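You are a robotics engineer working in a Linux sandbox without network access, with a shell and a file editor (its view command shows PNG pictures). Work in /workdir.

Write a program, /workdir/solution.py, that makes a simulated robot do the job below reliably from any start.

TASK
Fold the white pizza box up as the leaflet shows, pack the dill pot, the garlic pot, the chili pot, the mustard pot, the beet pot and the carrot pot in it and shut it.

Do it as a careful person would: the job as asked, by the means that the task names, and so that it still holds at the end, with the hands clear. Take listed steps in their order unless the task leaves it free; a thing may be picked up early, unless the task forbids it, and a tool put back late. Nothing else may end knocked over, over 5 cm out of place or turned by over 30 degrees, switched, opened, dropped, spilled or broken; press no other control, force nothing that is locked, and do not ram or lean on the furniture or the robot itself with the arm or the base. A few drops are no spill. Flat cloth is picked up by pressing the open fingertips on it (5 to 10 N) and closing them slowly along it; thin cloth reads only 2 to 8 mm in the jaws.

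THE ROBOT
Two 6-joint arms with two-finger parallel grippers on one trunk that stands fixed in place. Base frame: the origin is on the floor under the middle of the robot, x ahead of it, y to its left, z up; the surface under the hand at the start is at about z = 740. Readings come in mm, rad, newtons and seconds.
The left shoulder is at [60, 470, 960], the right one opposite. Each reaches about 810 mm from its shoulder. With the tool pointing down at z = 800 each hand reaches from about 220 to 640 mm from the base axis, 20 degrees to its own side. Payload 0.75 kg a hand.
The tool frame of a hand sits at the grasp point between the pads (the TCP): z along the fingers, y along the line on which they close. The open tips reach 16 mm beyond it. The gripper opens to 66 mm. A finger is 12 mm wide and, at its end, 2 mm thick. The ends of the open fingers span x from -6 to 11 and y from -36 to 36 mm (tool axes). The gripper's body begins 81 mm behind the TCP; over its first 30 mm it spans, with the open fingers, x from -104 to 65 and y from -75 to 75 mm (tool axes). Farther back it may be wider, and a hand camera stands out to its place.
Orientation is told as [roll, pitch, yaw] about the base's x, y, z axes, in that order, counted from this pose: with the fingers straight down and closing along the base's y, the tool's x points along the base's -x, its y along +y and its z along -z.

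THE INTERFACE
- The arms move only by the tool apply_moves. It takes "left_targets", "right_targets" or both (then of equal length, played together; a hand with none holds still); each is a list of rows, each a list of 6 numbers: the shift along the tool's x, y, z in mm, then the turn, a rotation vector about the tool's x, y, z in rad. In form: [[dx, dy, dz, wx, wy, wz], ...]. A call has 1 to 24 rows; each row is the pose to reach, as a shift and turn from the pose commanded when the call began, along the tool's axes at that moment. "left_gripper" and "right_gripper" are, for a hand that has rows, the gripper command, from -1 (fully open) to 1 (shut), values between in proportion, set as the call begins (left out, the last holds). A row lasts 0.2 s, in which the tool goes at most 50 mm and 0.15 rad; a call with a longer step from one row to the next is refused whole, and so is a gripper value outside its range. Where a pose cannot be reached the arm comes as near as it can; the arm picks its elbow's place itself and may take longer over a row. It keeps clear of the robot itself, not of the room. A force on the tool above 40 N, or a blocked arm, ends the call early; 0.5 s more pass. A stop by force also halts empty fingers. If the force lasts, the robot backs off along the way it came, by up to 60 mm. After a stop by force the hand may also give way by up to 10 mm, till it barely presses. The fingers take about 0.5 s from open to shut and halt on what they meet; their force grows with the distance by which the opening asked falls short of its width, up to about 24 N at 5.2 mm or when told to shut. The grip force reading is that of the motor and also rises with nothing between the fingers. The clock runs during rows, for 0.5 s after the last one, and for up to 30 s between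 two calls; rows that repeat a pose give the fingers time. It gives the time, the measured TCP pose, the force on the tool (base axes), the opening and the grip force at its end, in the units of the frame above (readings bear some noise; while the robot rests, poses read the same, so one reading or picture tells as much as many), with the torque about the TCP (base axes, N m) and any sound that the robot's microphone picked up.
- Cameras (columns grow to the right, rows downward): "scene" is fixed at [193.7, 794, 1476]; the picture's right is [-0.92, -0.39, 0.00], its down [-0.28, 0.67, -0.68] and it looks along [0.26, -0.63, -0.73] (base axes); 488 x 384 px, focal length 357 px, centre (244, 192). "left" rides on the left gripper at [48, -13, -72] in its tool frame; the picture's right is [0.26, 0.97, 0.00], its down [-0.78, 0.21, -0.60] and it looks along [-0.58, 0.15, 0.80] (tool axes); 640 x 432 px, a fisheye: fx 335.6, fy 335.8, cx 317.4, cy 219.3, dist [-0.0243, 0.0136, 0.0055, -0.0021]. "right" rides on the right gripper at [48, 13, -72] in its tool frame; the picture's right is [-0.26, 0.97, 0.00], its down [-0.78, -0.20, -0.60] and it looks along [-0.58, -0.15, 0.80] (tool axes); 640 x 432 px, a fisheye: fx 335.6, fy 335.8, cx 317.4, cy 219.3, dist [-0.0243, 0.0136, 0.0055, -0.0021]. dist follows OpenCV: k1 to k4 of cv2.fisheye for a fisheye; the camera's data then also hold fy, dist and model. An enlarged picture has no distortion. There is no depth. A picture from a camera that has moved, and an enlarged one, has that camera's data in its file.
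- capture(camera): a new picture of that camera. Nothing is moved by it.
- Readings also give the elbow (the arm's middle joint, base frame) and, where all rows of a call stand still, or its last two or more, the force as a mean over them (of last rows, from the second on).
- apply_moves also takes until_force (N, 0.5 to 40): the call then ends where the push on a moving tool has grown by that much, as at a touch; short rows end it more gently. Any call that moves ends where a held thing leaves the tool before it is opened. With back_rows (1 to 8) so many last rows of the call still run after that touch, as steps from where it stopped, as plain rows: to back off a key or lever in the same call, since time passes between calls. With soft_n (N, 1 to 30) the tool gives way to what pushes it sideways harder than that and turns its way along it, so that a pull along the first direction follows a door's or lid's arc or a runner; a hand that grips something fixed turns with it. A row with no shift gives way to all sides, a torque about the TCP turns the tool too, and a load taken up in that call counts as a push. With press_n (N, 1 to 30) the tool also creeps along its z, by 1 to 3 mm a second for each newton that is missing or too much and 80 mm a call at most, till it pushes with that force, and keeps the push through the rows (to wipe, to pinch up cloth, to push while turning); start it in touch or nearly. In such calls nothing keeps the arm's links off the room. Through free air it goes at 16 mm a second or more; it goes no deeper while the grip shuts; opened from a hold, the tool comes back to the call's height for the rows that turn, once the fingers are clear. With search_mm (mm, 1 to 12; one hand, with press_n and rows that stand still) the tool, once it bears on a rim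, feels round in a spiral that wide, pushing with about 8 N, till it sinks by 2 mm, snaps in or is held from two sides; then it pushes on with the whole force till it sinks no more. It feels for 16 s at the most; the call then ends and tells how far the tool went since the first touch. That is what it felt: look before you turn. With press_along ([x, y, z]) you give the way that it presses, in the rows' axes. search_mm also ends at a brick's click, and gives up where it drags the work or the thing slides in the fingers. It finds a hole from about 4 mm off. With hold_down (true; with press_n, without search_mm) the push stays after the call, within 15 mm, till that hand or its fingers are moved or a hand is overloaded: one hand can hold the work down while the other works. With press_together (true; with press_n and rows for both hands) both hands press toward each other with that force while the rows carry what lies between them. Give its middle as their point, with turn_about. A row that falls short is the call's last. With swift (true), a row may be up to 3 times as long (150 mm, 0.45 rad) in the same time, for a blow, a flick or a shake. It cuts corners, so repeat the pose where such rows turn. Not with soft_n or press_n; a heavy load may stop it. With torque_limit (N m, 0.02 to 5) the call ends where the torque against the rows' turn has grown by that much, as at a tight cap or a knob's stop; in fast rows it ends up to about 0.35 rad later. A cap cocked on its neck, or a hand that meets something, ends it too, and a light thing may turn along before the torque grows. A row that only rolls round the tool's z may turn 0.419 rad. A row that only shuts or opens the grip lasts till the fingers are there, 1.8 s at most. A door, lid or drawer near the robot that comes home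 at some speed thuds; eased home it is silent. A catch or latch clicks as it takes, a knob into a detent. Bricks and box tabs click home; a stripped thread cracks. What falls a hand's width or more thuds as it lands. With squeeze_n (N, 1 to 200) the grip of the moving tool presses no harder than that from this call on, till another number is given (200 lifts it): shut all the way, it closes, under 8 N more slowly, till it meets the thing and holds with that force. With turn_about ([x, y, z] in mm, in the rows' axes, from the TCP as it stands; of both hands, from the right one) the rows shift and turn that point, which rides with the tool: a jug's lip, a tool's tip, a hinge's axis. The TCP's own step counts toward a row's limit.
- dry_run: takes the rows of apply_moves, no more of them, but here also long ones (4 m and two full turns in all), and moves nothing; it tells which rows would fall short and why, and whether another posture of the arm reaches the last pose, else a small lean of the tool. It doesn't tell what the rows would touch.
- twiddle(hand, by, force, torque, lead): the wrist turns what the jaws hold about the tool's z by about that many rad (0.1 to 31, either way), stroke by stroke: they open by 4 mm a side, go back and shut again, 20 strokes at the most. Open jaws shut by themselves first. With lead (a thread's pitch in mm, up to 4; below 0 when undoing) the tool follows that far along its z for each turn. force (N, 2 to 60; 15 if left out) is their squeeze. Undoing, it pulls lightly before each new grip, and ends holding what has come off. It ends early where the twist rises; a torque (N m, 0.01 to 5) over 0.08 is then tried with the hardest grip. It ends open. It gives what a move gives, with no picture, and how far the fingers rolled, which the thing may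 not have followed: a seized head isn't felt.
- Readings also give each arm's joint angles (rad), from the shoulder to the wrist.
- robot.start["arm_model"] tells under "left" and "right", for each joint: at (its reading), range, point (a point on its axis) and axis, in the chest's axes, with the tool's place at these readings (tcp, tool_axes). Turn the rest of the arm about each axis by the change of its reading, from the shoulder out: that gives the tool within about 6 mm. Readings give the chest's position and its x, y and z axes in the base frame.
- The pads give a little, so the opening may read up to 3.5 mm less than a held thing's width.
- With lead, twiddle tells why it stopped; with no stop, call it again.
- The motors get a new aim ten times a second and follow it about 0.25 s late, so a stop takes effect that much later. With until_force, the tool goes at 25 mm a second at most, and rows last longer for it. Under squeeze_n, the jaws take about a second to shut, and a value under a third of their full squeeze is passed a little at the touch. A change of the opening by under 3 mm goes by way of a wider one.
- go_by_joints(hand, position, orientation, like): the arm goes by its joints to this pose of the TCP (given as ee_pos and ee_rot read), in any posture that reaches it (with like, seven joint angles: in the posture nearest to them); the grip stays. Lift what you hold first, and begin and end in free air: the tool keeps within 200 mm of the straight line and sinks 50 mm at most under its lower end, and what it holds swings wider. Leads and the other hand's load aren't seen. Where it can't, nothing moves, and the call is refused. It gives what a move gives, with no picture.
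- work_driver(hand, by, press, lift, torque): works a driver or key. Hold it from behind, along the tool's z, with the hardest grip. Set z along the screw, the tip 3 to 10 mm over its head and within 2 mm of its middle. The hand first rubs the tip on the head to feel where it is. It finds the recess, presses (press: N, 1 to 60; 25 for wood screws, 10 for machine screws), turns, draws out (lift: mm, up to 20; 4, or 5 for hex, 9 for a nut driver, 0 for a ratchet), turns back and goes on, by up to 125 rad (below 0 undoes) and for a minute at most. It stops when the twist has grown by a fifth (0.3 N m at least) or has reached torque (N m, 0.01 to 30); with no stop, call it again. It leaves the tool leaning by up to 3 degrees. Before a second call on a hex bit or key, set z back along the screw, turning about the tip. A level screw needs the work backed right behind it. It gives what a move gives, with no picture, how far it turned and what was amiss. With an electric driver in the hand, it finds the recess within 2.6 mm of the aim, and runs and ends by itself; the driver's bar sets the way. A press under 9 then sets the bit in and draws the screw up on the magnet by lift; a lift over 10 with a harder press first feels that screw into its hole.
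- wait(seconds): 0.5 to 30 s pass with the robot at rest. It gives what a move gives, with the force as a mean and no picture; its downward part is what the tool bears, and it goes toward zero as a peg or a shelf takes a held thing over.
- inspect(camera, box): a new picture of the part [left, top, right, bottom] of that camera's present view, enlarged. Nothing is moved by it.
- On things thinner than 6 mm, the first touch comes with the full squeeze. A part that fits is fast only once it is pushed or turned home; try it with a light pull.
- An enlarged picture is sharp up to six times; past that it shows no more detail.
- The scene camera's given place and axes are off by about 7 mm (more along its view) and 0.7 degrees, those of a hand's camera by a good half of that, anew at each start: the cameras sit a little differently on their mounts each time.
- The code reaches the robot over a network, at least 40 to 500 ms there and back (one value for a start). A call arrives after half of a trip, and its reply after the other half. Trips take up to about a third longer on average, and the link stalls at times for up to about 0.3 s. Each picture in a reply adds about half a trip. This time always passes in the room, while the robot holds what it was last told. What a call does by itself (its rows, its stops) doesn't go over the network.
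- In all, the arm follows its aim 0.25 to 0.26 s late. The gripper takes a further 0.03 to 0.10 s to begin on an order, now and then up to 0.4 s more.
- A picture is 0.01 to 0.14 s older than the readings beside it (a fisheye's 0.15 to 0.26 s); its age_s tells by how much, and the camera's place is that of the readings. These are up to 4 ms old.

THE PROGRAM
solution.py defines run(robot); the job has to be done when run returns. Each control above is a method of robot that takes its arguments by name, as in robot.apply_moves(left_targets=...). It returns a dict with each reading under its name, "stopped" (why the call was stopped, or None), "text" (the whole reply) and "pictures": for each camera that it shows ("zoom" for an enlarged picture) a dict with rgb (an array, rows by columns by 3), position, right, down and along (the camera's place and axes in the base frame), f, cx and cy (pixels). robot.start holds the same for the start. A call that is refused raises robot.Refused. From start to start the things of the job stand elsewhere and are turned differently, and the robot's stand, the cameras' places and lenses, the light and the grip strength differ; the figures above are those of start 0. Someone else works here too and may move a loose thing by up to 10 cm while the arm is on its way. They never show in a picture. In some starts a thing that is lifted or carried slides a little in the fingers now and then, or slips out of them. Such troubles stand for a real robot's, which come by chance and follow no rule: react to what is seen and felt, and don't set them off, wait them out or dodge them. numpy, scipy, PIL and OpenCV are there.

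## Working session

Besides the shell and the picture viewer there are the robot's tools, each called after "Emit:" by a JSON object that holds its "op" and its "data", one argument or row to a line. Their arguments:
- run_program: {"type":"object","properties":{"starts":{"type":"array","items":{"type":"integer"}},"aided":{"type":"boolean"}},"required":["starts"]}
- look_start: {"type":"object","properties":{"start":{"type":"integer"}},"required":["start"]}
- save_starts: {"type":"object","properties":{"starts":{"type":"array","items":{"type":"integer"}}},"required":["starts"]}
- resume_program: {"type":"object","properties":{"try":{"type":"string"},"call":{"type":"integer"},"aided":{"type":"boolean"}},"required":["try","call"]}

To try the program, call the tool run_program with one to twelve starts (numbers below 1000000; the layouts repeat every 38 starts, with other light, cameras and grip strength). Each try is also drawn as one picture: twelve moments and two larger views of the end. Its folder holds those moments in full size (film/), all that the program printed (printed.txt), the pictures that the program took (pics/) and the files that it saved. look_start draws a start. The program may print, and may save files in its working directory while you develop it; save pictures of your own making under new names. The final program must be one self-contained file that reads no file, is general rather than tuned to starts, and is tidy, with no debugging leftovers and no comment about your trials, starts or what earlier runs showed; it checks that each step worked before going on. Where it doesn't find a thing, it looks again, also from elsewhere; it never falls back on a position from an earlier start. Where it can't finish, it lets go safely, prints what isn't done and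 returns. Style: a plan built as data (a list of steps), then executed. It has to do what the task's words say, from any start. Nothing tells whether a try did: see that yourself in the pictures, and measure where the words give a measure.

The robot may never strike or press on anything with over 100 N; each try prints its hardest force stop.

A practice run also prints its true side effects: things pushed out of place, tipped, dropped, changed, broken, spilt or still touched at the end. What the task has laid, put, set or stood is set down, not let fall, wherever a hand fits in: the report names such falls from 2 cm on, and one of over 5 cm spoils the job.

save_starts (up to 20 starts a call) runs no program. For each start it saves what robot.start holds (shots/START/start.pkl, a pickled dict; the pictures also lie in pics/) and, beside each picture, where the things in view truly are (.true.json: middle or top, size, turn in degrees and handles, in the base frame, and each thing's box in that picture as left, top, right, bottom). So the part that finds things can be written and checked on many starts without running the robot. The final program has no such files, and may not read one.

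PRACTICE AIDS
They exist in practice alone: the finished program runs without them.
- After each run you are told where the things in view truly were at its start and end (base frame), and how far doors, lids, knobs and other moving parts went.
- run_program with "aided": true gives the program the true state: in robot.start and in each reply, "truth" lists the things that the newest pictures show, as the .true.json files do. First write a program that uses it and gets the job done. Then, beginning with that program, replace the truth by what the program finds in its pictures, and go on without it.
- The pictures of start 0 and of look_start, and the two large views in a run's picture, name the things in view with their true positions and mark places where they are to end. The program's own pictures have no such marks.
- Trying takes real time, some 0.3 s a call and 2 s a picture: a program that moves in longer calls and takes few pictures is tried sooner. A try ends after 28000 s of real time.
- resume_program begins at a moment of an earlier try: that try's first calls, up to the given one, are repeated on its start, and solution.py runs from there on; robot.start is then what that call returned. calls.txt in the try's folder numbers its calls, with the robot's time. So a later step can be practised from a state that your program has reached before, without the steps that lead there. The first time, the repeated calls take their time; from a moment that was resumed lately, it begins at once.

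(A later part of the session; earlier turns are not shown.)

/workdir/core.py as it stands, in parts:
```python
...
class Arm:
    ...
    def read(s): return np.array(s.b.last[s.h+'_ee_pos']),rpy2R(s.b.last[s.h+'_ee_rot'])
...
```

```bash
cd /workdir; cat src/6_pots.py src/7_plan.py dbg.py exp.py src/3_box.py
```

```text
# -------------------------------------------------------------------------------------------------------------- pots

POT_RADIUS, POT_HEIGHT = 21, 25
PLACES_IN_BOX = [(x, y) for y in (37, -33) for x in (52, 0, -52)]


def in_box(box, p):
    return box.angle['front wall'] > 80 and abs(box.local(p)[:2]).max() < 75


def see_pots(bot, pic):
    seen = find_pots(pic, bot.box)
    bot.pots.update(seen)
    return seen


def survey_pots(bot):
    """Look over the table in front of the box until all six pots are found."""
    bot.left.park()
    bot.pots = {name: p for name, p in bot.pots.items() if in_box(bot.box, p)}
    bot.table_views = []
    for k, (x, y, heading) in enumerate(((430, -90, 20), (520, -20, 50), (360, -20, 80), (560, -230, 0),
                                         (330, -230, -30), (600, 100, 50))):
        if k > 1 and len(bot.pots) == len(POTS):
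            break
        bot.table_views.append(bot.view(bot.right, vec(x, y, TABLE), heading, 360))
        see_pots(bot, bot.table_views[-1])
    if len(bot.pots) < len(POTS):
        bot.right.park()
        for at, heading in product(((0, 0), (150, -100), (0, 250)), (0, -90)):
            if len(bot.pots) < len(POTS):
                bot.left.rise(250)
                see_pots(bot, bot.view(bot.left, bot.box.at(*at), heading, 380))
        bot.left.park()
    if len(bot.pots) < len(POTS):
        raise Trouble('not found: the ' + ', the '.join(name for name in POTS if name not in bot.pots))


def obstacles(bot, name):
    """What the fingers must keep clear of when they hold this pot, as circles (x, y, radius)."""
    box = bot.box
    out = [(*p[:2], POT_RADIUS) for other, p in bot.pots.items() if other != name]
    if box.angle['front wall'] > 80:
        for u, m in product(np.linspace(-88, 88, 17), (1, -1)):
            out += [(*box.at(m * 87, u)[:2], 9), (*box.at(u, m * 88)[:2], 9)]
    return np.array(out)


def best_grasp(side, at, tilt, spin, circles, headings=None):
    """The best heading for holding a pot that stands at `at`: its merit and the tool's pose."""
    if headings is None:
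        ahead = bearing(at - SHOULDER[side])
        headings = ahead + (np.arange(-180, 180, 15) if tilt == 0 else np.arange(-60, 61, 15))
    options = [(-1, None)]
    for heading in headings:
        R = tool(heading, tilt, spin)
        p = at + 10 * UP - R @ TIP
        free = min(room(side, p, R), room(side, p + 62 * UP, R) + .3)
        if free > .3:
            fingers = np.array([at - 15 * np.tan(np.radians(tilt)) * level(heading) + s * 30 * R[:, 1] for s in (1, -1)])
            clear = (norm(fingers[:, None, :2] - circles[:, :2]) - circles[:, 2]).min() - 8
            if clear > 1:
                options.append((min(free, 1) + min(clear, 16) / 8 - abs(inverse(side, p, R)[5]) / 6, (p, R)))
    return max(options, key=lambda option: option[0])


def plan_carry(bot, name, goals, arms, tilts=(0, 10, 20, 28, 36, 44), headings=None):
    """An arm, its tilt and spin, and the first of the goals to which it can take the pot; or None."""
    circles = obstacles(bot, name)
    for tilt, arm in product(tilts, arms):
        for spin in (0, 180)[:1 + (tilt > 0)]:
            if best_grasp(arm.side, bot.pots[name], tilt, spin, circles)[1]:
                for goal in goals:
                    put = best_grasp(arm.side, goal, tilt, spin, circles, headings)[1]
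                    if put:
                        return arm, tilt, spin, goal, put
    return None


def carry(bot, name, arm, tilt, spin, goal, put):
    """Pick a pot up and set it down at the goal."""
    (bot.left if arm is bot.right else bot.right).park()
    for _ in range(4):
        expected = bot.pots[name]
        take = best_grasp(arm.side, expected, tilt, spin, obstacles(bot, name))[1]
        if take is None:
            raise Trouble(f'the {name} has moved out of reach')
        p, R = take
        arm.rise(80)
        arm.swing(p + 80 * UP, R, width=60, squeeze_n=200)
        if name not in see_pots(bot, arm.picture()):
            del bot.pots[name]
            raise Trouble(f'the {name} is no longer there')
        if norm(bot.pots[name] - expected) < 14:
            break
    else:
        raise Trouble(f'the {name} does not stay put')
    p = p + bot.pots[name] - expected
    arm.to((p + 32 * UP, R), step=20, within=1.5, tries=2)
    arm.to((p, R), step=12, within=1.5, tries=2)
    arm.jaws(0, 5)
    if not 35 < arm.opening() < 46:
        raise Trouble(f'the {name} is not in the fingers')
    lift = (64 if in_box(bot.box, goal) or in_box(bot.box, expected) else 36) * UP
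    try:
        arm.go((p + lift, R), step=15)
        if arm.opening() > 35:
            arm.to((put[0] + lift, put[1]), by_joints=True, within=1.5, tries=2)
        if arm.opening() < 35:
            raise Trouble(f'the {name} slipped out')
    except Trouble:
        del bot.pots[name]
        if arm.opening() > 35:
            arm.swing(p + lift, R)
            arm.go((p, R), step=8)
        raise
    arm.to((put[0] + 7 * UP, put[1]), step=12, within=1.5, tries=2)
    arm.go(put, step=3)
    arm.jaws(54)
    arm.rise(85)
    bot.pots[name] = goal


def free_spots(bot, name, distance):
    """Bare spots on the table, at least `distance(points)` clear of the box and away from the other pots."""
    spots = np.array([(x, y, bot.box.centre[2]) for x in range(345, 556, 15) for y in range(-205, 120, 15)])
    others = np.array([p for other, p in bot.pots.items() if other != name])
    spots = spots[(distance(spots) > 0) & (norm(spots[:, None] - others).min(1) > 64)]
    return spots[is_bare(bot.table_views, spots)]


def outside(points, centre, yaw, front, back, half_width):
    """The distance of points from a rectangle in the frame of a box at this pose."""
    x, y, _ = ((points - centre) @ rot_z(yaw)).T
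    return np.hypot(np.maximum(abs(x) - half_width, 0), np.maximum(np.maximum(front - y, y - back), 0))


def clear_way(bot):
    """Move the pots that stand where the blank is going to be folded."""
    box = bot.box
    goal, yaw = work_pose(bot, 372)

    def distance(points):
        return np.min([outside(points, box.centre + u * (goal - box.centre), box.yaw + u * (yaw - box.yaw),
                               -195, 353, 134) for u in np.linspace(0, 1, 6)], 0) - POT_RADIUS

    survey_pots(bot)
    for _ in range(2 * len(POTS)):
        todo = sorted((name for name, p in bot.pots.items() if distance(p[None])[0] < 24), key=lambda n: bot.pots[n][1])
        if not todo:
            break
        for name in todo:
            spots = free_spots(bot, name, lambda points: distance(points) - 32)
            plan = plan_carry(bot, name, sorted(spots, key=lambda p: norm(p - SHOULDER['left'])), (bot.right, bot.left))
            if plan:
                carry(bot, name, *plan)
                break
        else:
            break
    bot.right.park()
    return all(distance(p[None])[0] > 0 for p in bot.pots.values())


def pack_one(bot):
    """Put one more pot into the box, or else bring one to where the left hand reaches it."""
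    box = bot.box
    todo = sorted((n for n, p in bot.pots.items() if not in_box(box, p)), key=lambda n: norm(bot.pots[n] - SHOULDER['left']))
    packed = [p for p in bot.pots.values() if in_box(box, p)]
    places = [box.at(x, y, 3) for x, y in PLACES_IN_BOX + list(product(range(-58, 59, 6), range(-36, 41, 6)))]
    places = [p for p in places if all(norm(p - other) > 2 * POT_RADIUS + 4 for other in packed)]
    for name in todo:
        plan = plan_carry(bot, name, places[:12], (bot.left,), (0, 10), box.yaw + vec(0, 180))
        if plan:
            carry(bot, name, *plan)
            see_pots(bot, bot.look(height=260))
            return
    for name in todo:
        spots = free_spots(bot, name, lambda points: outside(points, box.centre, box.yaw, -94, 330, 90) - 62)
        spots = [p for p in sorted(spots, key=lambda p: norm(p - SHOULDER['right'])) if norm((p - SHOULDER['left'])[:2]) < 578]
        plan = plan_carry(bot, name, spots, (bot.right, bot.left))
        if plan:
            carry(bot, name, *plan)
            return
    raise Trouble('no pot can be brought to the box')


def pack_pots(bot):
    settle_box(bot, 300)
    survey_pots(bot)
    for _ in range(3 * len(POTS)):
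        if all(in_box(bot.box, p) for p in bot.pots.values()):
            break
        pack_one(bot)
    bot.right.park()
    seen = {}
    for heading in (0, 90, -90):
        if len(seen) < len(POTS):
            seen.update({n: p for n, p in see_pots(bot, bot.look(heading=heading, height=260)).items() if in_box(bot.box, p)})
    return len(seen) == len(POTS)


# ---------------------------------------------------------------------------------------------------------- the plan

def locate_blank(bot):
    """Find the blank, and calibrate the left hand on it."""
    pics = [Picture(data) for data in bot.robot.start['pictures'].values()]
    for target, heading in ((vec(430, 220, TABLE), 0), (vec(430, 120, TABLE), -60), (vec(430, 350, TABLE), 40)):
        pics.append(bot.view(bot.left, target, heading, 400))
        bot.box = find_blank(pics)
        if bot.box:
            break
    else:
        return False
    box, arm, views = bot.box, bot.left, []
    for y, turn, tilt, height in ((40, 0, 15, 230), (150, 80, 20, 170), (-30, 150, 10, 150), (60, -70, 25, 150),
                                  (-20, -140, 5, 190)):
        target = box.at(0, y)
        ahead = bearing(target - SHOULDER['left'])
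        R = tool(ahead + turn, -tilt)
        sight = R @ CAMERA_AXES[:, 2]
        for back in range(0, 260, 20):
            p = target + sight * height / sight[2] - R @ CAMERA_AT - back * level(ahead)
            p[0] = np.clip(p[0], 260, box.centre[0] + 40)
            if room('left', p, R) > .6:
                arm.swing(p, R, width=66)
                views.append(arm.picture())
                break
    arm.calibrate(views, box, True)
    return True


def measure_room(bot):
    """See how far the table is bare beyond the lid."""
    end = max(bot.box.at(0, 353)[1], 480)
    bot.free_to = free_run(bot.view(bot.left, vec(430, end + 30, TABLE), 90, 330), bot.box)
    return bot.free_to > 440


def calibrate_right(bot):
    """Calibrate the right hand on the same blank, so that both hands agree."""
    box, arm, views = bot.box, bot.right, []
    bot.left.park()
    at, axes = MOUNT['right']
    for y, turn, elevation, roll, distance in ((-60, 0, 45, 0, 280), (-90, 35, 40, -30, 260), (-40, -25, 55, 40, 260),
                                               (-100, 10, 35, -60, 250), (-80, -10, 40, 60, 240)):
        target = box.at(0, y)
        for k in range(12):
            side, rise = bearing(SHOULDER['right'] - target) + turn * (1 - k / 14), max(25, elevation - 2.5 * k)
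            sight, across = -cos(rise) * level(side) - sin(rise) * UP, level(side - 90)
            R = np.c_[across, np.cross(sight, across), sight] @ rot_z(roll) @ rot_x(-10) @ axes.T
            p = target - sight * (distance + 15 * k) - R @ at
            if room('right', p, R) > .7 and p[2] > TABLE + 90:
                arm.swing(p, R, width=66)
                views.append(arm.picture())
                break
    arm.calibrate(views, box, False)
    return True


Step = namedtuple('Step', 'text action arguments tries', defaults=((), 3))
PLAN = [
    Step('find the blank', locate_blank),
    Step('measure the room on the table', measure_room),
    Step('calibrate the right hand', calibrate_right),
    Step('move pots out of the way', clear_way, tries=5),
    Step('fold up one side wall', raise_side, tries=4),
    Step('fold up the other side wall', raise_side, tries=4),
    Step('fold in the right front ear', fold_ear, ('right', 'front')),
    Step('fold in the left front ear', fold_ear, ('left', 'front')),
    Step('fold in the right back ear', fold_ear, ('right', 'back')),
    Step('fold in the left back ear', fold_ear, ('left', 'back')),
    Step('crease the inner wall', crease_inner_wall),
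    Step('fold up the front wall', raise_front),
    Step('roll the inner wall over until its tabs click', roll_front, tries=4),
    Step('fold up the right lid wing', raise_lid_flap, ('right lid wing',)),
    Step('fold up the left lid wing', raise_lid_flap, ('left lid wing',)),
    Step('fold up the lid flap', raise_lid_flap, ('lid flap',)),
    Step('fold up the back wall and the lid', raise_lid),
    Step('pack the six pots', pack_pots, tries=8),
    Step('shut the lid', shut_lid, tries=2),
]


def let_go(bot):
    """Open the hands and draw them clear of the work."""
    for arm in (bot.right, bot.left):
        try:
            p, R = arm.pose()
            if p[2] < TABLE + 240:
                arm.go(*[(p + 3 * UP, R)] * 3, width=min(66, arm.opening() + 20), squeeze_n=200)
                arm.go((p + 3 * UP - 50 * R[:, 2], R), step=12)
                arm.rise(110)
            arm.park()
        except (Trouble, bot.robot.Refused) as trouble:
            print(f'The {arm.side} hand is not clear: {trouble}')


def attempt(bot, step):
    """Do a step; after a failure let go, look at the box afresh and try again."""
    for k in range(step.tries):
        try:
            if k and bot.free_to:
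                bot.look((0, 40), HINGES, 0, 380)
            if step.action(bot, *step.arguments):
                return True
            print(f'Not yet done: {step.text}')
        except (Trouble, bot.robot.Refused) as trouble:
            print(f'Trouble ({step.text}): {trouble}')
        let_go(bot)
    return False


def run(robot):
    bot = Bot(robot)
    for k, step in enumerate(PLAN):
        if not attempt(bot, step):
            print('Not done: ' + '; '.join(rest.text for rest in PLAN[k:]))
            return
    let_go(bot)
    print('The box is folded, packed and shut.')

# ===== dev hooks =====
import sys,os,pickle,traceback,time,copy
np.set_printoptions(precision=1,suppress=True,linewidth=200)
class D: T={}; n=0; off=None; site=None; bot=None; S=0; fresh=set(); t0=0
def LOG(*a): print(*a,file=D.log); D.log.flush()
class Proxy:
    def __init__(s,r): s.r=r; s.start=r.start; s.Refused=r.Refused; s.upd(r.start)
    def upd(s,r):
        for t in r.get('truth') or []: D.T[t['name'].replace('white pizza box','').strip() or 'box']=t
        D.clock=r.get('clock',getattr(D,'clock',0))
    def __getattr__(s,k):
        def f(**kw):
            r=getattr(s.r,k)(**kw); D.n+=1; s.upd(r)
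            if k=='capture': D.fresh={t['name'] for t in r.get('truth') or []}
            elif D.bot: D.bot.last=r; line(k,kw,r)
            return r
        return f
def tpose():
    b=D.T['box']; c=vec(*b['centre']); P=[(vec(0,0,0),c)]
    for n,q in (('left side',(-86.5,0)),('right side',(86.5,0)),('front wall',(0,-91.7)),('back wall',(0,91.6))):
        if n in D.T:
            w=vec(*D.T[n]['pivot'])
            if norm((c+rot_z(b['yaw'])@vec(*q,0)-w)[:2])<2.2: P.append((vec(*q,0),w))
    m=np.array([p[0] for p in P]); w=np.array([p[1] for p in P]); mm=m-m.mean(0); ww=w-w.mean(0); y0=np.radians(b['yaw']); k=4000
    yaw=np.degrees(np.arctan2((mm[:,0]*ww[:,1]-mm[:,1]*ww[:,0]).sum()+k*np.sin(y0),(mm[:,:2]*ww[:,:2]).sum()+k*np.cos(y0)))
    c=w.mean(0)-rot_z(yaw)@m.mean(0); c[2]=TABLE; return c,yaw
def cal(p):
    t,d=D.off or (vec(0,0,0),0); return rot_z(d)@vec(p[0],p[1],TABLE)+t
def truebox():
    c,y=tpose(); b=Box(cal(c),y+(D.off[1] if D.off else 0))
    for n in HINGES:
        if n in D.T: b.angle[n]=D.T[n]['now']
    return b
AB=lambda n:''.join(w[0] for w in n.split())
def angs(b): return ' '.join(f'{AB(n)}={a:.0f}' for n,a in b.angle.items() if abs(a)>.9)
def line(k,kw,r):
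    f=sys._getframe(2); st=[]
    while f and f.f_code.co_name!='attempt':
        if f.f_code.co_name not in('send','go','<genexpr>','move'): st.append(f.f_code.co_name)
        f=f.f_back
    a=D.bot.right if 'right_targets' in kw or kw.get('hand')=='right' else D.bot.left; rr=lambda v:' '.join('%.0f'%x for x in v)
    txt=' | '.join(l for l in r['text'].split('\n') if l and not l.startswith(('left_','right_','chest','clock','left joints','right joints','stops so'))).replace('the commanded pose is now the measured one','').replace('(the readings are from after the stop)','').replace('approached as far as the arm can','')[:130]
    s=D.site; tb=truebox() if 'box' in D.T else None; F=a.value('contact_force'); out=f"{D.n} {'<'.join(st[:3])}: "
    if s is not None and 'carry' not in st and 'view' not in st and 'move_box' not in st:
        out+=(f"A {rr(s.tip())} B {rr((a.tip(s.flip)-s.origin)@s.axes)} ph {s.lean():.0f}" if a.side=='left' else f"R {rr((a.tip()-s.origin)@s.axes)}")+f" w {a.opening():.0f}/{a.grip_force():.0f} F {rr(F@s.axes)}"
        if tb:
            names=list(s.moved)[:3]+(['left front ear','right front ear','left side','right side'] if 'roll_front' in st else ['lid flap','left lid wing','right lid wing','left side','right side'] if isinstance(s,Lid) else [])
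            out+=f" | {rr([tb.angle[n] for n in names])} | {rr(((tb.at(*s.hinge)-s.origin)@s.axes)[:2])} {(tb.yaw+s.facing-bearing(s.axes[:,0])+180)%360-180:.0f} {D.T['box']['tilt'] or ''}"
    else: out+=f"{a.side[0]} {rr(a.tip()-TABLE*UP)} w {a.opening():.0f}/{a.grip_force():.0f} F {rr(F)}"
    LOG(out,('!! '+txt) if txt else '')
_si=Site.look
def _sl(s,*a): D.site=s; return _si(s,*a)
Site.look=_sl
_hv=Site.hover
def _h(s,*a):
    if D.site is not s or getattr(D,'post',0)!=(s.flip,s.tilt): D.post=(s.flip,s.tilt); LOG('site',s.moved[:1],s.flip,s.tilt,'%.2f'%s.free)
    D.site=s; return _hv(s,*a)
Site.hover=_h
_ll=Lid.look
def _l2(s,*a): D.site=s; return _ll(s,*a)
Lid.look=_l2
_ap=Arm.picture
def _p(s):
    pic=_ap(s); pic.n=D.n; pic.side=s.side; return pic
Arm.picture=_p
def dump(kind,pics,**k):
    with open('samples.pkl','ab') as f: pickle.dump(dict(kind=kind,pics=[(getattr(p,'n',0),getattr(p,'side',''),p.p,p.R) for p in pics],**k),f)
st_=lambda b:(b.centre.copy(),b.yaw,dict(b.angle))
_cal=Arm.calibrate
def _c(s,views,box,mv):
    _cal(s,views,box,mv); LOG('cal',s.side,len(views),np.degrees(s.offsets),box.centre,'%.1f'%box.yaw)
    if mv and 'box' in D.T: c,y=tpose(); D.off=(box.centre-rot_z(box.yaw-y)@c,box.yaw-y); LOG('truth',c,y)
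Arm.calibrate=_c
_fb,_tr,_fp,_fr=find_blank,track,find_pots,free_run
def find_blank(pics):
    b=_fb(pics); t=truebox() if 'box' in D.T else None; dump('blank',pics,truth=t and st_(t)); LOG('blank',b and (b.centre,b.yaw),t and (t.centre,t.yaw))
    return t if TRUTH else b
def track(box,pics,moved):
    t=truebox() if 'box' in D.T else None; prior=st_(box); t0=time.process_time(); ok=_tr(box,pics,moved)
    dump('track',pics,prior=prior,moved=tuple(moved),truth=t and st_(t),got=st_(box),ok=ok,step=D.step)
    LOG(f'{D.n} TRACK',len(pics),ok,box.centre[:2],'%.1f'%box.yaw,angs(t if TRUTH else box),'' if not t or TRUTH else f"ERR {t.local(box.centre)[:2]} {box.yaw-t.yaw:.1f} "+' '.join(f'{AB(n)}{box.angle[n]-t.angle[n]:+.0f}' for n in HINGES if abs(box.angle[n]-t.angle[n])>3.5),'%.1fs'%(time.process_time()-t0))
    if TRUTH: box.centre,box.yaw,box.angle=st_(t); return True
    return ok
def find_pots(pic,box):
    got=_fp(pic,box); t={n:cal(D.T[n]['centre'])+UP*(3 if D.T[n]['foot_top_z'][0]>741.5 else 0) for n in POTS if n in D.fresh}
    dump('pots',[pic],truth=t,box=st_(box),got=got)
    LOG(f'{D.n} POTS',' '.join(f'{n[:4]}{p[:2].round()}'+(f'e{norm((p-t[n])[:2]):.0f}' if n in t and not TRUTH else '') for n,p in (t if TRUTH else got).items()))
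    return t if TRUTH else got
def free_run(pic,box):
    got=_fr(pic,box); dump('free',[pic],box=st_(box),got=got); LOG('free',got)
    return {31:478,13:535,1:540,25:545,35:550,34:535,14:545,11:545}.get(D.S%38,700) if TRUTH else got
_at=attempt
def attempt(bot,step):
    D.bot=bot; D.step=step.text; D.site=None; LOG('==',step.text,D.n,'t=%.0f'%D.clock,'real %.0f'%(time.time()-D.t0)); return _at(bot,step)
_run=run
def run(robot):
    D.S=int(os.getcwd().split('start')[-1]); D.log=open('log.txt','w'); D.t0=time.time(); vary(D.S); so=sys.stdout
    class Tee:
        def write(s,t): so.write(t); D.log.write('>> '+t if t.strip() else t)
        def flush(s): pass
    sys.stdout=Tee()
    try: _run(Proxy(robot))
    except Exception: traceback.print_exc(file=D.log); so.write('EXC '+traceback.format_exc()[-300:])
    if 'box' in D.T: LOG('END',D.n,'t=%.0f'%D.clock,'real %.0f'%(time.time()-D.t0),angs(truebox()))
    sys.stdout=so; D.log.flush()
TRUTH=True
def vary(S):
    global RELIEVE
    RELIEVE=S%2==0
    if S%3==0:
        for n in ('left lid wing','right lid wing'): FLAPS[n]=FLAPS[n]._replace(bend=140,stands=76)

# ----------------------------------------------------------------------------------------------------------- the box
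HINGES = ['left side','right side','left front ear','right front ear','left back ear','right back ear','front wall','wall top','inner wall','back wall','lid','left lid wing','right lid wing','lid flap']
class Box:
    def __init__(self, centre, yaw):
        self.centre, self.yaw = centre, yaw
        self.angle = dict.fromkeys(HINGES, 0.0)
    def axes(self):
        return rot_z(self.yaw)
    def at(self, x, y, z=0):
        return self.centre + self.axes() @ vec(x, y, z)
    def local(self, p):
        return (p - self.centre) @ self.axes()
    def total(self, *names):
        return sum(self.angle[n] for n in names)
def find_blank(pics): return None
def track(box,pics,moved): return True
def find_pots(pic,box): return {}
def free_run(pic,box): return 0
def is_bare(pics,spots): return np.ones(len(spots),bool)
POTS = ['dill pot','garlic pot','chili pot','mustard pot','beet pot','carrot pot']
```

```bash
cd /workdir; wc -l runs/052_start*/log.txt; grep -n "roll_front" runs/052_start25/log.txt | head; head -30 runs/052_start25/log.txt | cut -c1-260
```

```text
   1137 runs/052_start12/log.txt
   1127 runs/052_start13/log.txt
   1141 runs/052_start15/log.txt
   1672 runs/052_start21/log.txt
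   1219 runs/052_start24/log.txt
   1549 runs/052_start25/log.txt
   1190 runs/052_start30/log.txt
   1272 runs/052_start31/log.txt
   1154 runs/052_start33/log.txt
   1184 runs/052_start36/log.txt
   1135 runs/052_start4/log.txt
    419 runs/052_start7/log.txt
  14199 total
940:917 move_box<settle_box<roll_front: l 311 182 25 w 2/33 F -2 2 0 
954:930 plant<straighten_sides<roll_front: A -22 -1 2 B 44 -1 4 ph 2 w 66/1 F -2 2 1 | 75 85 81 86 75 | 0 0 0  
959:935 wait<straighten_sides<roll_front: A -21 4 2 B 1 4 6 ph 9 w 22/0 F 4 -1 9 | 90 85 87 86 90 | -3 4 0  
962:938 leave<straighten_sides<roll_front: A -24 0 72 B 32 0 77 ph 5 w 56/0 F 0 -1 -2 | 85 84 83 86 85 | -11 4 -0  
971:946 to<roll_front: A 18 1 73 B 65 1 76 ph 4 w 47/0 F 1 -0 1 | 53 1 75 84 83 86 85 | 0 0 0  
972:947 to<roll_front: A 16 -1 68 B 63 -0 71 ph 4 w 47/0 F 2 3 -0 | 53 1 76 84 83 86 84 | 0 0 0  
973:948 to<roll_front: A 18 1 70 B 65 0 73 ph 4 w 47/0 F 0 1 -1 | 53 1 76 84 83 86 84 | 0 0 0  
974:949 to<roll_front: A 19 2 75 B 66 2 78 ph 4 w 47/0 F 5 4 -2 | 53 1 76 84 83 86 84 | 0 0 0  
975:950 to<roll_front: A 15 -2 72 B 62 -2 75 ph 3 w 47/0 F 0 -0 1 | 53 1 76 84 83 86 84 | 0 0 0  
976:951 roll_front: A 5 -2 62 B 52 -2 65 ph 4 w 47/0 F 4 4 -0 | 55 2 96 85 84 86 84 | -1 1 0  
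== find the blank 0 t=0 real 0
1 swing<view<locate_blank: l 405 234 313 w 66/0 F 4 -3 2 
2 jaws<picture<_p: l 404 234 312 w 66/0 F 4 -2 1 
blank None (array([362.2,  46.4, 740. ]), np.float64(-24.157069450195955))
4 swing<locate_blank: l 316 119 131 w 66/0 F -1 -1 2 
5 jaws<picture<_p: l 316 119 130 w 66/0 F -1 0 0 
7 swing<locate_blank: l 393 147 69 w 66/0 F 0 -1 1 
8 jaws<picture<_p: l 393 147 68 w 66/0 F 1 -0 1 
10 swing<locate_blank: l 364 -25 54 w 66/0 F -4 3 1 
11 jaws<picture<_p: l 364 -26 54 w 66/0 F -2 4 1 
13 swing<locate_blank: l 382 109 45 w 66/0 F 3 -3 -2 
14 swing<locate_blank: l 389 129 50 w 66/0 F 2 -4 -2 
15 jaws<picture<_p: l 389 129 50 w 66/0 F 2 -3 -1 
17 swing<locate_blank: l 408 26 98 w 66/0 F -4 3 -0 
18 jaws<picture<_p: l 408 25 98 w 66/0 F -2 3 1 
cal left 5 [-0.1  0.5 -0.2 -0.9  1.3  1.6] [359.7  46.2 737.7] -24.0
truth [362.2  46.2 740. ] -24.29583643651745
== measure the room on the table 19 t=32 real 30
20 swing<view<measure_room: l 481 322 195 w 66/0 F 5 -1 -0 
21 swing<view<measure_room: l 413 486 234 w 66/0 F 3 -0 0 
22 jaws<picture<_p: l 412 485 234 w 66/0 F 2 0 -0 
free 0
== calibrate the right hand 23 t=44 real 36
24 swing<park<calibrate_right: l 327 322 266 w 66/0 F 3 -2 1 
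25 swing<calibrate_right: r 272 -120 122 w 66/0 F 1 1 0 
26 jaws<picture<_p: r 272 -120 122 w 66/0 F 0 1 1 
28 swing<calibrate_right: r 332 -157 100 w 66/0 F 0 0 2 
29 jaws<picture<_p: r 332 -157 100 w 66/0 F 1 -1 1 
31 swing<calibrate_right: r 270 -46 126 w 66/0 F -1 -2 -0 
32 jaws<picture<_p: r 270 -46 126 w 66/0 F -2 -2 0 
```

```bash
cd /workdir; cat > v/seg.sh <<'E'
#!/bin/bash
# seg.sh run pattern nlines
awk -v pat="$2" -v n="$3" '$0~"^== "pat{on=1} on{print; if(++c>=n) exit}' runs/$1/log.txt | sed -e 's/<[a-z_<]*:/:/' -e 's/ *$//' | cut -c1-170
E
chmod +x v/seg.sh; v/seg.sh 052_start25 "roll the" 200 | awk '/TRACK/||/roll_front|press|jaws|wait|hold|free/' | sed -n 8,60p; echo; v/seg.sh 052_start12 "roll the" 200 | awk '/TRACK|>>/||/roll_front|press|jaws|wait|hold|free/' | sed -n 1,45p
```

```text
934 press: A -20 3 2 B 1 3 6 ph 9 w 22/0 F 7 -3 10 | 90 85 87 86 90 | -3 4 0
935 wait: A -21 4 2 B 1 4 6 ph 9 w 22/0 F 4 -1 9 | 90 85 87 86 90 | -3 4 0
936 press: A -27 4 2 B 13 4 5 ph 4 w 40/2 F -8 4 22 | 85 84 84 86 85 | -9 4 -0
937 press: A -28 4 2 B 29 3 6 ph 4 w 58/3 F -9 5 19 | 85 84 83 86 85 | -10 3 -1
940 jaws: l 498 186 116 w 66/0 F 0 1 -2
941 TRACK 1 True [397.6 173.4] -6.1 ls=86 rs=85 lfe=84 rfe=83 lbe=82 rbe=77 fw=53 wt=1 iw=75  0.0s
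943 jaws: l 394 102 115 w 66/0 F 3 -3 -1
944 TRACK 1 True [387.5 179. ] -6.5 ls=86 rs=85 lfe=84 rfe=83 lbe=82 rbe=77 fw=53 wt=1 iw=75  0.0s
951 roll_front: A 5 -2 62 B 52 -2 65 ph 4 w 47/0 F 4 4 -0 | 55 2 96 85 84 86 84 | -1 1 0
952 roll_front: A -1 -2 59 B 46 -2 62 ph 4 w 47/0 F 4 4 0 | 59 2 102 85 84 86 84 | -1 1 0
953 roll_front: A -13 -4 56 B 34 -4 57 ph 2 w 47/0 F 3 3 -1 | 65 3 106 86 85 85 84 | -3 -0 0
954 roll_front: A -20 -1 58 B 26 -1 57 ph -2 w 46/0 F -2 -3 1 | 66 3 102 86 85 85 83 | -7 2 1
955 roll_front: A -29 -0 56 B 13 -1 51 ph -8 w 42/0 F -3 -3 0 | 70 3 103 87 86 85 83 | -9 3 1
956 roll_front: A -30 -0 53 B 9 -0 46 ph -10 w 39/0 F -0 -1 2 | 71 3 108 87 87 85 84 | -9 3 1
957 roll_front: A -34 -0 44 B 5 -0 40 ph -5 w 39/0 F 3 4 2 | 77 4 117 89 89 89 89 | -9 3 1
958 roll_front: A -34 1 42 B 5 1 42 ph 0 w 39/1 F 0 0 7 | 78 4 119 89 89 90 90 | -9 4 1
959 press: A -33 1 40 B 3 1 41 ph 0 w 36/2 F -3 -4 31 | 79 4 121 90 90 90 90 | -7 4 1
960 press: A -33 2 39 B 1 2 39 ph 0 w 34/8 F -6 -6 29 | 81 2 124 90 90 90 90 | -7 4 1
961 press: A -30 5 37 B 2 5 37 ph 1 w 32/17 F -9 -9 30 | 83 -1 129 89 89 90 90 | -3 8 1
962 roll_front: A -50 -5 27 B 16 -6 25 ph -1 w 66/0 F 1 0 -2 | 62 1 85 86 85 87 85 | -8 4 1
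969 jaws: l 368 235 285 w 66/0 F -2 2 -2
970 TRACK 1 True [387.5 179. ] -6.4 ls=86 rs=85 lfe=85 rfe=84 lbe=82 rbe=77 fw=56 iw=85  0.0s
973 jaws: l 303 202 21 w 2/33 F 0 0 2
976 jaws: l 316 181 22 w 30/0 F 0 2 1
979 jaws: l 421 195 120 w 66/0 F -3 2 1
980 TRACK 1 True [403. 173.] -6.0 ls=86 rs=85 lfe=85 rfe=84 lbe=82 rbe=77 fw=55 iw=85  0.0s
982 jaws: l 411 92 118 w 66/0 F -2 2 1
983 TRACK 1 True [401.8 171.3] -5.8 ls=86 rs=85 lfe=85 rfe=84 lbe=82 rbe=77 fw=55 iw=85  0.0s
990 roll_front: A -0 -3 60 B 46 -3 63 ph 4 w 46/0 F 5 4 -1 | 60 2 101 86 85 86 84 | 0 0 0
991 roll_front: A -9 -2 58 B 37 -2 60 ph 2 w 46/0 F 3 1 -0 | 66 3 104 86 85 86 84 | -2 -0 -0
992 roll_front: A -20 -1 57 B 26 -1 56 ph -2 w 46/0 F -2 -1 1 | 70 3 103 87 86 86 84 | -6 1 0
993 roll_front: A -29 -1 56 B 13 -1 50 ph -7 w 42/0 F -2 -2 2 | 74 3 104 87 87 86 83 | -8 1 0
994 roll_front: A -32 -0 52 B 8 -0 45 ph -10 w 40/2 F -3 -3 3 | 74 4 108 87 87 86 85 | -7 2 1
995 roll_front: A -33 -0 45 B 6 -0 42 ph -5 w 39/1 F 2 1 3 | 77 4 116 88 88 88 88 | -6 3 1
996 roll_front: A -34 0 40 B 5 0 40 ph -0 w 39/1 F 1 2 4 | 80 4 120 89 89 90 90 | -4 3 1
997 press: A -38 -5 22 B -5 -4 22 ph -1 w 33/3 F 0 1 4 | 89 7 134 90 90 89 88 | -6 2 0
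998 press: A -37 -6 15 B -5 -6 14 ph -1 w 32/4 F 0 -0 3 | 90 6 137 90 90 89 89 | -6 1 0 1
999 press: A -34 -6 12 B -7 -5 12 ph -1 w 27/8 F -2 -2 4 | 90 15 137 90 90 89 89 | -7 2 0 1
1000 press: A -29 -4 9 B -6 -4 9 ph -1 w 23/11 F -3 -3 5 | 90 26 133 90 90 90 90 | -6 3 0 1
1001 press: A -23 -4 9 B -6 -4 9 ph -1 w 17/9 F -2 -2 5 | 91 39 128 90 90 90 90 | -6 3 0
1002 press: A -19 -4 9 B -6 -4 9 ph -1 w 13/15 F -2 -3 5 | 91 46 126 90 90 90 90 | -6 3 0
1003 jaws: A -16 -5 8 B -8 -5 8 ph -1 w 8/32 F -1 -2 3 | 91 57 123 90 90 90 90 | -8 2 1 2
1004 wait: A -16 -5 8 B -8 -4 8 ph -1 w 8/31 F -2 -1 5 | 91 58 122 90 90 90 90 | -8 2 1 2
1005 jaws: A -16 -5 7 B -7 -4 7 ph -1 w 9/8 F -1 -2 4 | 91 59 121 90 90 90 90 | -8 3 1 1
1014 hold_front: R -24 -100 55 w 0/25 F 7 -2 8 | 90 60 120 90 90 90 90 | -7 3 0
1015 hold_front: R -26 -100 55 w 0/24 F 6 -2 21 | 90 61 118 90 90 90 90 | -8 3 -0
1016 hold_front: R -26 -100 54 w 0/25 F 2 -0 28 | 90 65 115 90 90 90 90 | -8 3 -0
1017 hold_front: R -25 -101 54 w 0/24 F -2 1 32 | 90 74 106 90 90 90 90 | -8 3 -0 1
1018 jaws: A -18 -4 6 B -7 -4 6 ph -1 w 12/0 F -1 -0 1 | 90 90 90 90 90 90 90 | -8 3 -0 2 !! heard: click, click
1019 jaws: A -18 -4 6 B -7 -4 6 ph -1 w 11/0 F -1 -0 0 | 90 95 85 90 90 90 90 | -8 3 0 2
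1020 jaws: A -19 -6 5 B -6 -6 4 ph -1 w 13/0 F -1 -2 1 | 90 95 85 90 90 90 90 | -8 3 0 2
1021 free_front: R 90 -90 126 w 0/25 F -2 0 -2 | 89 93 86 90 90 90 90 | -7 1 6
1024 roll_front: A -29 -7 4 B 1 -7 4 ph -0 w 30/0 F 3 4 -1 | 89 93 86 90 90 90 90 | -8 -0 6

911 press: A -21 -1 3 B 45 -1 6 ph 2 w 66/0 F 0 -2 17 | 74 79 79 74 75 | -0 -0 -0
912 press: A -16 -2 3 B 33 -1 11 ph 9 w 49/0 F 7 -4 21 | 74 78 79 74 75 | 4 -0 -0
913 press: A -14 -0 3 B 20 -0 10 ph 10 w 35/0 F 10 -5 20 | 78 78 79 78 75 | 6 1 -1
914 press: A -16 1 3 B 5 1 7 ph 10 w 21/0 F 7 -2 13 | 87 85 79 87 75 | -2 3 -0
915 wait: A -16 1 4 B 4 1 7 ph 10 w 21/0 F 6 -2 11 | 87 85 79 87 75 | -3 3 0
916 press: A -23 1 3 B 16 0 7 ph 5 w 39/0 F -3 2 1 | 85 83 79 85 75 | -9 2 0
917 press: A -22 -2 4 B 34 -2 8 ph 5 w 56/1 F -3 3 2 | 85 83 79 85 75 | -9 1 0
920 jaws: l 331 272 124 w 66/0 F 1 -1 -2
921 TRACK 1 True [399.2 238.1] -6.8 ls=85 rs=75 lfe=83 rfe=79 lbe=82 rbe=83 fw=49 wt=4 iw=72  0.0s
929 press: A -21 -1 3 B 44 -1 5 ph 2 w 66/0 F -2 -0 12 | 75 83 79 85 75 | 1 0 0
930 press: A -21 0 3 B 28 0 11 ph 9 w 50/0 F 7 -3 8 | 75 83 79 85 75 | 1 2 0
931 press: A -20 1 3 B 15 1 9 ph 9 w 36/0 F 6 -4 10 | 79 82 79 85 79 | 2 2 1
932 press: A -22 2 3 B -0 2 7 ph 9 w 22/0 F 6 -3 11 | 92 82 88 85 92 | -3 3 0
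933 wait: A -22 2 3 B -0 2 7 ph 9 w 22/0 F 7 -2 10 | 92 82 88 85 92 | -3 3 0
934 press: A -28 2 2 B 11 2 5 ph 4 w 39/3 F -11 5 24 | 85 82 83 85 85 | -8 3 0
935 press: A -28 2 3 B 28 1 6 ph 4 w 57/3 F -11 4 21 | 85 82 83 85 85 | -8 2 -1
938 jaws: l 511 250 119 w 66/0 F 1 -1 -2
939 TRACK 1 True [408.  236.1] -6.7 ls=85 rs=85 lfe=82 rfe=83 lbe=82 rbe=83 fw=48 wt=4 iw=72  0.0s
941 jaws: l 403 161 119 w 66/0 F 4 -3 -0
942 TRACK 1 True [400.3 239.7] -7.0 ls=85 rs=85 lfe=82 rfe=83 lbe=82 rbe=83 fw=48 wt=4 iw=72  0.0s
949 roll_front: A 11 -2 61 B 58 -2 64 ph 4 w 47/0 F 3 4 -1 | 50 5 93 82 83 84 85 | -1 1 0
950 roll_front: A -1 -2 59 B 45 -2 62 ph 4 w 47/0 F 3 4 -0 | 56 6 100 83 84 84 84 | -4 0 0
951 roll_front: A -11 -3 57 B 36 -4 59 ph 2 w 47/0 F 3 1 -1 | 60 6 103 84 84 83 84 | -7 -1 -0
952 roll_front: A -20 -1 58 B 26 -1 56 ph -2 w 46/0 F -2 -3 1 | 62 6 103 84 85 83 84 | -11 2 1
953 roll_front: A -28 -1 56 B 14 -1 50 ph -8 w 42/0 F -0 -4 3 | 66 6 103 87 85 83 83 | -13 3 1
954 roll_front: A -28 -1 62 B 7 -1 51 ph -18 w 37/0 F -3 -3 2 | 63 6 96 85 85 83 83 | -17 2 1
955 roll_front: A -32 0 55 B 7 0 48 ph -10 w 39/3 F 3 3 6 | 64 7 106 86 86 85 85 | -17 3 1
956 roll_front: A -33 1 49 B 6 1 46 ph -5 w 39/2 F 1 2 6 | 66 7 113 88 88 90 90 | -17 4 1
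957 roll_front: A -33 2 49 B 7 2 49 ph 0 w 39/2 F -2 -3 14 | 66 7 113 88 88 90 90 | -17 5 1
958 roll_front: A -29 -1 63 B 8 -1 51 ph -18 w 39/0 F -2 -4 1 | 62 6 96 86 86 85 86 | -18 3 1
959 roll_front: A -28 -2 55 B 10 -3 49 ph -10 w 39/1 F 2 1 7 | 55 6 108 84 84 85 85 | -21 2 1
960 roll_front: A -28 -1 55 B 11 -1 52 ph -5 w 39/1 F 1 -2 12 | 55 6 109 84 84 86 86 | -21 3 1
961 roll_front: A -30 3 52 B 9 3 52 ph 1 w 39/0 F -1 -1 8 | 58 7 113 87 87 89 89 | -20 7 1
962 press: A -29 3 50 B 6 4 51 ph 1 w 35/2 F -4 -9 37 | 58 7 114 88 88 90 90 | -19 7 1
963 roll_front: A -42 -1 55 B 24 -1 54 ph -0 w 66/0 F -3 -3 1 | 60 6 109 86 86 86 86 | -29 4 1
>> Trouble (roll the inner wall over until its tabs click): the inner wall is not folded down between the fingers
968 jaws: l 380 293 288 w 66/0 F -3 1 -1
969 TRACK 1 True [400.3 239.7] -7.0 ls=85 rs=85 lfe=83 rfe=84 lbe=82 rbe=83 fw=51 wt=5 iw=84  0.0s
972 jaws: l 317 276 23 w 2/33 F 2 -1 5
975 jaws: l 314 234 23 w 30/0 F -1 1 1
978 jaws: l 421 249 123 w 66/0 F -2 2 -1
979 TRACK 1 True [403. 225.] -6.0 ls=85 rs=85 lfe=83 rfe=83 lbe=82 rbe=83 fw=50 wt=5 iw=84  0.0s
981 jaws: l 409 147 122 w 66/0 F -2 3 1
982 TRACK 1 True [402.  226.1] -6.0 ls=85 rs=85 lfe=83 rfe=83 lbe=82 rbe=83 fw=50 wt=5 iw=84  0.0s
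989 roll_front: A 4 -2 58 B 51 -3 61 ph 4 w 46/0 F 4 3 -0 | 56 6 101 84 84 84 85 | 0 -1 0
```

```bash
cd /workdir; cat > v/rolls.py <<'E'
import sys,re,glob
for run in sys.argv[1:]:
    L=open(f'runs/{run}/log.txt').read().split('\n'); on=False; k=0
    print('#####',run)
    for l in L:
        if l.startswith('== roll'): on=True
        elif l.startswith('=='): on=False
        if not on: continue
        if l.startswith('>>'): print(l[-50:]); k+=1
        if k>=1: break
        m=re.match(r'(\d+) (roll_front|press<roll_front): A (\S+) (\S+) (\S+) B (\S+) (\S+) (\S+) ph (\S+) w (\S+) F (\S+) (\S+) (\S+) \| (.*?) \| (\S+) (\S+) (\S+)',l)
        if m:
            g=m.groups(); bx=float(g[14])
            print(f"A{float(g[2])-bx:4.0f},{g[4]} B{float(g[5])-bx:3.0f},{g[7]} w{g[9]} F{g[10]},{g[12]} | {g[13]} | {bx:.0f}")
E
python v/rolls.py 052_start{13,15,21,24,30,31,33,36,4}
```

```text
##### 052_start13
A  15,60 B 61,63 w46/0 F5,-0 | 47 10 90 83 81 86 82 | -1
A   6,60 B 52,63 w46/0 F4,-1 | 51 10 94 84 81 85 82 | -6
A   1,57 B 47,59 w46/0 F4,-0 | 53 10 99 84 81 85 81 | -8
A  -9,57 B 38,56 w46/0 F-3,3 | 60 11 98 85 88 85 81 | -12
A -16,56 B 25,51 w42/0 F-2,2 | 65 11 98 86 92 84 82 | -13
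A -13,56 B 25,50 w39/0 F-1,7 | 62 11 100 85 89 84 83 | -15
A -13,55 B 26,52 w39/2 F1,11 | 62 11 102 85 89 84 84 | -15
A -15,53 B 24,53 w39/0 F1,5 | 62 11 106 86 88 87 87 | -13
A -13,50 B 22,51 w35/1 F-2,30 | 62 12 108 88 88 90 90 | -12
A -19,52 B 47,52 w66/0 F-1,0 | 63 12 106 87 88 88 88 | -24
 inner wall is not folded down between the fingers
##### 052_start15
A   7,64 B 54,67 w46/0 F3,0 | 56 2 91 83 82 83 81 | -0
A   2,60 B 48,64 w46/0 F2,-0 | 61 2 99 84 83 83 81 | -1
A  -7,59 B 40,61 w46/0 F3,0 | 66 3 102 85 84 83 80 | -3
A -13,58 B 34,57 w46/0 F-2,2 | 69 3 101 86 85 82 80 | -6
A -21,57 B 21,51 w42/0 F-1,1 | 74 3 101 87 92 82 80 | -7
A -23,54 B 16,48 w40/0 F-3,5 | 76 3 104 88 94 82 83 | -7
A -24,51 B 16,48 w40/0 F2,5 | 77 3 108 88 94 84 85 | -7
A -28,38 B 10,38 w38/0 F2,2 | 84 5 123 89 89 88 88 | -6
A -34,22 B  1,22 w35/2 F1,3 | 89 6 132 90 90 88 88 | -3
A -33,17 B  1,17 w34/1 F0,0 | 90 7 134 90 90 88 88 | -3
A -30,19 B  1,19 w31/1 F0,0 | 90 10 134 90 90 88 88 | -3
A -30,20 B  1,20 w31/0 F-0,-2 | 90 10 134 90 90 88 88 | -3
A -28,19 B  2,19 w29/1 F-1,2 | 90 12 134 90 90 88 88 | -2
A -20,19 B  1,19 w22/6 F-3,6 | 90 23 132 90 90 89 89 | -2
A -41,27 B 25,27 w66/0 F3,-3 | 61 7 85 85 83 85 82 | -3
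 inner wall is not folded down between the fingers
##### 052_start21
A  10,64 B 56,67 w46/0 F3,0 | 56 2 88 83 82 83 82 | -1
A   2,59 B 48,62 w46/0 F3,-0 | 60 3 100 84 83 83 82 | -2
A  -6,57 B 41,59 w46/0 F0,-0 | 66 3 103 85 84 82 81 | -6
A -10,58 B 37,56 w46/0 F-1,2 | 67 3 102 85 84 82 81 | -9
A -18,56 B 24,50 w42/0 F-0,2 | 74 3 102 86 93 82 81 | -9
A -22,54 B 17,47 w40/0 F-2,5 | 78 3 103 90 97 82 83 | -9
A -22,52 B 18,48 w40/1 F1,7 | 78 4 106 90 97 84 85 | -9
A -24,39 B 14,40 w38/1 F2,2 | 85 6 123 89 89 88 88 | -8
A -34,20 B  1,20 w35/1 F-0,3 | 89 7 132 90 90 88 88 | -2
A -31,12 B  1,12 w32/6 F-0,3 | 90 8 136 90 90 88 88 | -3
A -26,11 B  1,11 w28/9 F-2,2 | 90 16 135 90 90 89 88 | -3
A -21,9 B  1,9 w22/8 F-3,4 | 90 29 131 90 90 89 89 | -3
A -16,9 B  0,8 w16/7 F-3,5 | 90 42 127 90 90 89 89 | -3
A -11,8 B  0,8 w11/10 F-0,2 | 91 52 124 90 90 89 89 | -4
until its tabs click): the robot is in its own way
##### 052_start24
A   7,62 B 53,65 w47/0 F3,0 | 54 5 93 84 82 86 83 | -0
A   0,60 B 47,63 w47/0 F4,-1 | 60 6 98 85 83 85 82 | -0
A -10,57 B 36,59 w47/0 F3,-0 | 69 6 101 86 85 85 82 | -0
A -20,58 B 26,56 w46/0 F-2,1 | 69 6 100 86 85 85 82 | -0
A -27,56 B 14,51 w42/0 F-1,2 | 74 6 100 87 86 84 82 | -1
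A -24,62 B 12,51 w38/0 F-2,1 | 76 6 90 88 87 84 82 | -3
A -28,51 B 11,44 w39/1 F3,2 | 76 6 106 88 88 85 85 | -3
A -30,44 B  9,41 w39/1 F2,1 | 80 7 112 88 88 87 87 | -3
A -31,37 B  8,37 w39/0 F2,0 | 83 8 120 89 89 89 89 | -3
A -34,22 B  1,22 w35/1 F1,3 | 88 10 130 90 90 89 89 | -2
A -33,14 B  1,14 w34/1 F0,2 | 89 9 132 90 90 89 89 | -3
A -29,13 B  0,13 w29/1 F0,1 | 90 13 136 90 90 89 89 | -2
A -26,18 B  0,18 w26/2 F2,-2 | 90 15 136 90 90 90 90 | -4
A -21,17 B  0,17 w22/6 F-2,1 | 90 23 134 90 90 90 90 | -3
A -18,16 B  0,16 w18/16 F-1,1 | 91 31 132 90 90 90 90 | -4
A -13,16 B  0,16 w13/14 F-1,0 | 91 44 127 90 90 90 90 | -4
A -29,22 B  1,22 w30/0 F2,-2 | 88 47 104 89 89 88 88 | 3
one: roll the inner wall over until its tabs click
##### 052_start30
A   9,63 B 55,67 w46/0 F4,-0 | 53 5 90 83 82 84 82 | 0
A   3,62 B 49,65 w46/0 F2,0 | 56 6 96 83 82 84 82 | -4
A  -4,60 B 43,62 w46/0 F3,-1 | 58 6 99 84 82 83 81 | -7
A  -9,58 B 37,57 w46/0 F-2,3 | 62 6 102 84 86 83 81 | -10
A -18,56 B 23,51 w42/0 F-1,1 | 69 6 102 86 94 82 82 | -10
A -11,62 B 25,50 w38/1 F-3,0 | 64 6 96 84 84 83 82 | -19
A -11,58 B 28,51 w39/2 F1,7 | 61 6 103 84 84 83 82 | -19
A -11,58 B 28,55 w39/2 F-0,12 | 61 6 104 84 84 83 83 | -19
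A  -9,62 B 28,51 w38/0 F-3,1 | 59 6 98 84 83 83 82 | -20
A  -6,58 B 32,51 w39/1 F3,7 | 53 7 105 82 82 83 83 | -21
A  -5,58 B 33,55 w39/2 F1,11 | 53 7 105 82 82 83 83 | -21
A  -5,57 B 35,58 w40/1 F-3,31 | 53 7 106 82 82 84 84 | -20
A  -7,61 B 29,50 w39/0 F-2,1 | 54 6 101 83 82 84 82 | -23
A  -6,58 B 32,52 w39/1 F2,9 | 51 6 106 82 82 84 83 | -23
A  -6,58 B 33,55 w39/2 F-0,13 | 51 6 107 82 82 84 83 | -23
A  -3,57 B 36,58 w39/2 F-2,32 | 50 6 108 82 82 84 84 | -22
A  -7,61 B 30,50 w38/0 F-4,1 | 52 6 102 83 82 84 82 | -23
A  -7,58 B 31,52 w39/1 F0,9 | 50 7 106 82 82 84 83 | -23
A  -6,58 B 33,55 w39/1 F-0,13 | 50 7 107 82 82 84 83 | -23
A  -2,57 B 37,58 w39/2 F-3,33 | 50 7 108 82 82 84 84 | -22
l its tabs click): the inner wall jams on the ears
##### 052_start31
A  11,63 B 58,66 w47/0 F5,-0 | 53 7 86 81 81 82 81 | -1
A   5,63 B 52,66 w47/0 F5,0 | 56 8 90 82 81 82 81 | -3
A  -3,59 B 44,61 w47/0 F5,-1 | 60 8 97 83 82 81 80 | -6
A  -8,60 B 38,58 w46/0 F-3,2 | 61 8 97 83 83 81 80 | -12
A -15,58 B 26,53 w42/0 F-3,3 | 67 8 97 87 91 81 80 | -13
A -13,58 B 25,52 w39/1 F-2,6 | 66 8 98 85 88 81 80 | -14
A -13,58 B 26,55 w40/1 F2,9 | 65 8 98 84 87 81 81 | -14
A -12,58 B 26,58 w38/1 F-1,14 | 64 8 100 84 86 82 82 | -14
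A -13,64 B 23,52 w38/0 F-5,0 | 63 8 92 84 84 82 82 | -15
A -13,58 B 26,52 w39/1 F4,6 | 61 9 99 84 83 82 82 | -16
A -13,58 B 26,55 w39/2 F1,10 | 61 9 100 84 84 82 82 | -15
A -12,58 B 27,59 w39/2 F0,14 | 61 9 101 84 84 82 82 | -14
A -14,58 B 25,59 w40/0 F-1,1 | 62 9 101 85 85 83 83 | -12
A -17,49 B 22,50 w38/8 F-2,31 | 65 10 111 88 88 90 90 | -12
A -19,55 B 47,55 w66/0 F2,-1 | 66 10 104 86 86 85 85 | -25
 inner wall is not folded down between the fingers
##### 052_start33
A  12,63 B 58,67 w47/0 F3,0 | 51 2 94 82 81 83 82 | -1
A   3,61 B 50,64 w47/0 F4,0 | 56 2 102 83 82 83 82 | -3
A  -5,59 B 41,60 w47/0 F3,-1 | 60 3 105 84 84 82 81 | -5
A -11,59 B 34,58 w45/0 F-2,2 | 63 3 105 84 86 82 81 | -8
A -17,58 B 24,53 w42/0 F-1,3 | 69 3 104 90 92 82 82 | -11
A -19,56 B 20,49 w40/0 F-3,5 | 70 3 108 90 92 84 84 | -11
A -21,48 B 18,45 w39/1 F3,3 | 73 4 116 88 90 89 89 | -11
A -23,47 B 16,47 w39/1 F-1,9 | 74 4 117 89 89 90 90 | -9
A -23,46 B 14,47 w37/8 F-6,35 | 74 4 118 89 89 90 90 | -9
A -36,38 B 30,37 w66/0 F0,-2 | 56 1 88 84 83 84 83 | -10
 inner wall is not folded down between the fingers
##### 052_start36
A  20,60 B 67,64 w47/0 F4,0 | 46 10 82 80 81 83 84 | -7
A  14,61 B 61,64 w47/0 F3,-1 | 47 10 88 80 82 83 84 | -15
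A   8,58 B 55,60 w47/0 F4,-1 | 49 11 96 81 82 82 84 | -19
A   2,57 B 48,55 w46/0 F-1,2 | 53 11 99 81 82 82 83 | -22
A  -5,57 B 37,51 w42/0 F-1,3 | 59 12 99 88 84 82 83 | -24
A  -4,61 B 32,49 w38/0 F-2,1 | 57 11 93 82 83 82 83 | -25
A  -3,57 B 35,51 w39/1 F1,9 | 54 12 99 82 82 82 83 | -25
A  -3,57 B 36,54 w39/1 F0,12 | 53 12 100 82 82 82 83 | -25
A  -3,62 B 33,50 w38/0 F-3,0 | 53 11 94 82 82 83 83 | -27
A  -3,57 B 35,51 w39/2 F1,8 | 51 12 100 81 81 83 83 | -27
A  -1,57 B 38,54 w39/2 F-0,12 | 50 12 101 81 81 83 83 | -27
A   7,56 B 45,56 w38/0 F1,22 | 49 12 102 81 81 83 83 | -26
A   3,62 B 39,51 w38/0 F-2,2 | 47 11 94 81 81 83 83 | -33
A   3,55 B 40,49 w38/2 F2,6 | 46 12 103 80 80 83 83 | -32
A   4,55 B 43,52 w38/1 F3,9 | 44 12 103 80 80 84 84 | -32
A  12,53 B 50,54 w38/0 F2,13 | 41 12 105 80 80 84 84 | -32
A  20,48 B 53,49 w33/0 F6,25 | 36 13 106 79 79 85 85 | -32
A  46,52 B112,52 w66/0 F0,-2 | 36 10 81 78 78 84 84 | -93
 inner wall is not folded down between the fingers
##### 052_start4
A   5,64 B 51,67 w47/0 F4,0 | 57 6 88 84 84 85 85 | -1
A   1,61 B 47,64 w47/0 F3,-0 | 59 6 94 85 85 85 85 | -1
A  -9,59 B 38,60 w47/0 F3,-1 | 66 7 97 86 86 84 84 | -2
A -13,57 B 33,56 w47/0 F-0,0 | 68 8 100 86 86 84 84 | -6
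A -20,54 B 21,49 w42/0 F-2,1 | 71 8 102 86 86 84 84 | -8
A -17,60 B 20,48 w38/0 F-3,2 | 68 7 95 86 86 84 84 | -12
A -17,52 B 21,45 w39/1 F1,2 | 68 8 107 87 87 86 86 | -14
A -20,47 B 19,44 w38/1 F2,4 | 71 9 112 88 88 90 90 | -13
A -19,47 B 19,47 w38/1 F-0,10 | 71 9 112 88 88 90 90 | -13
A -20,46 B 18,47 w38/10 F-4,37 | 71 9 113 88 88 90 90 | -12
A -34,36 B 31,36 w66/0 F-1,-2 | 56 6 83 85 84 86 85 | -13
 inner wall is not folded down between the fingers
```

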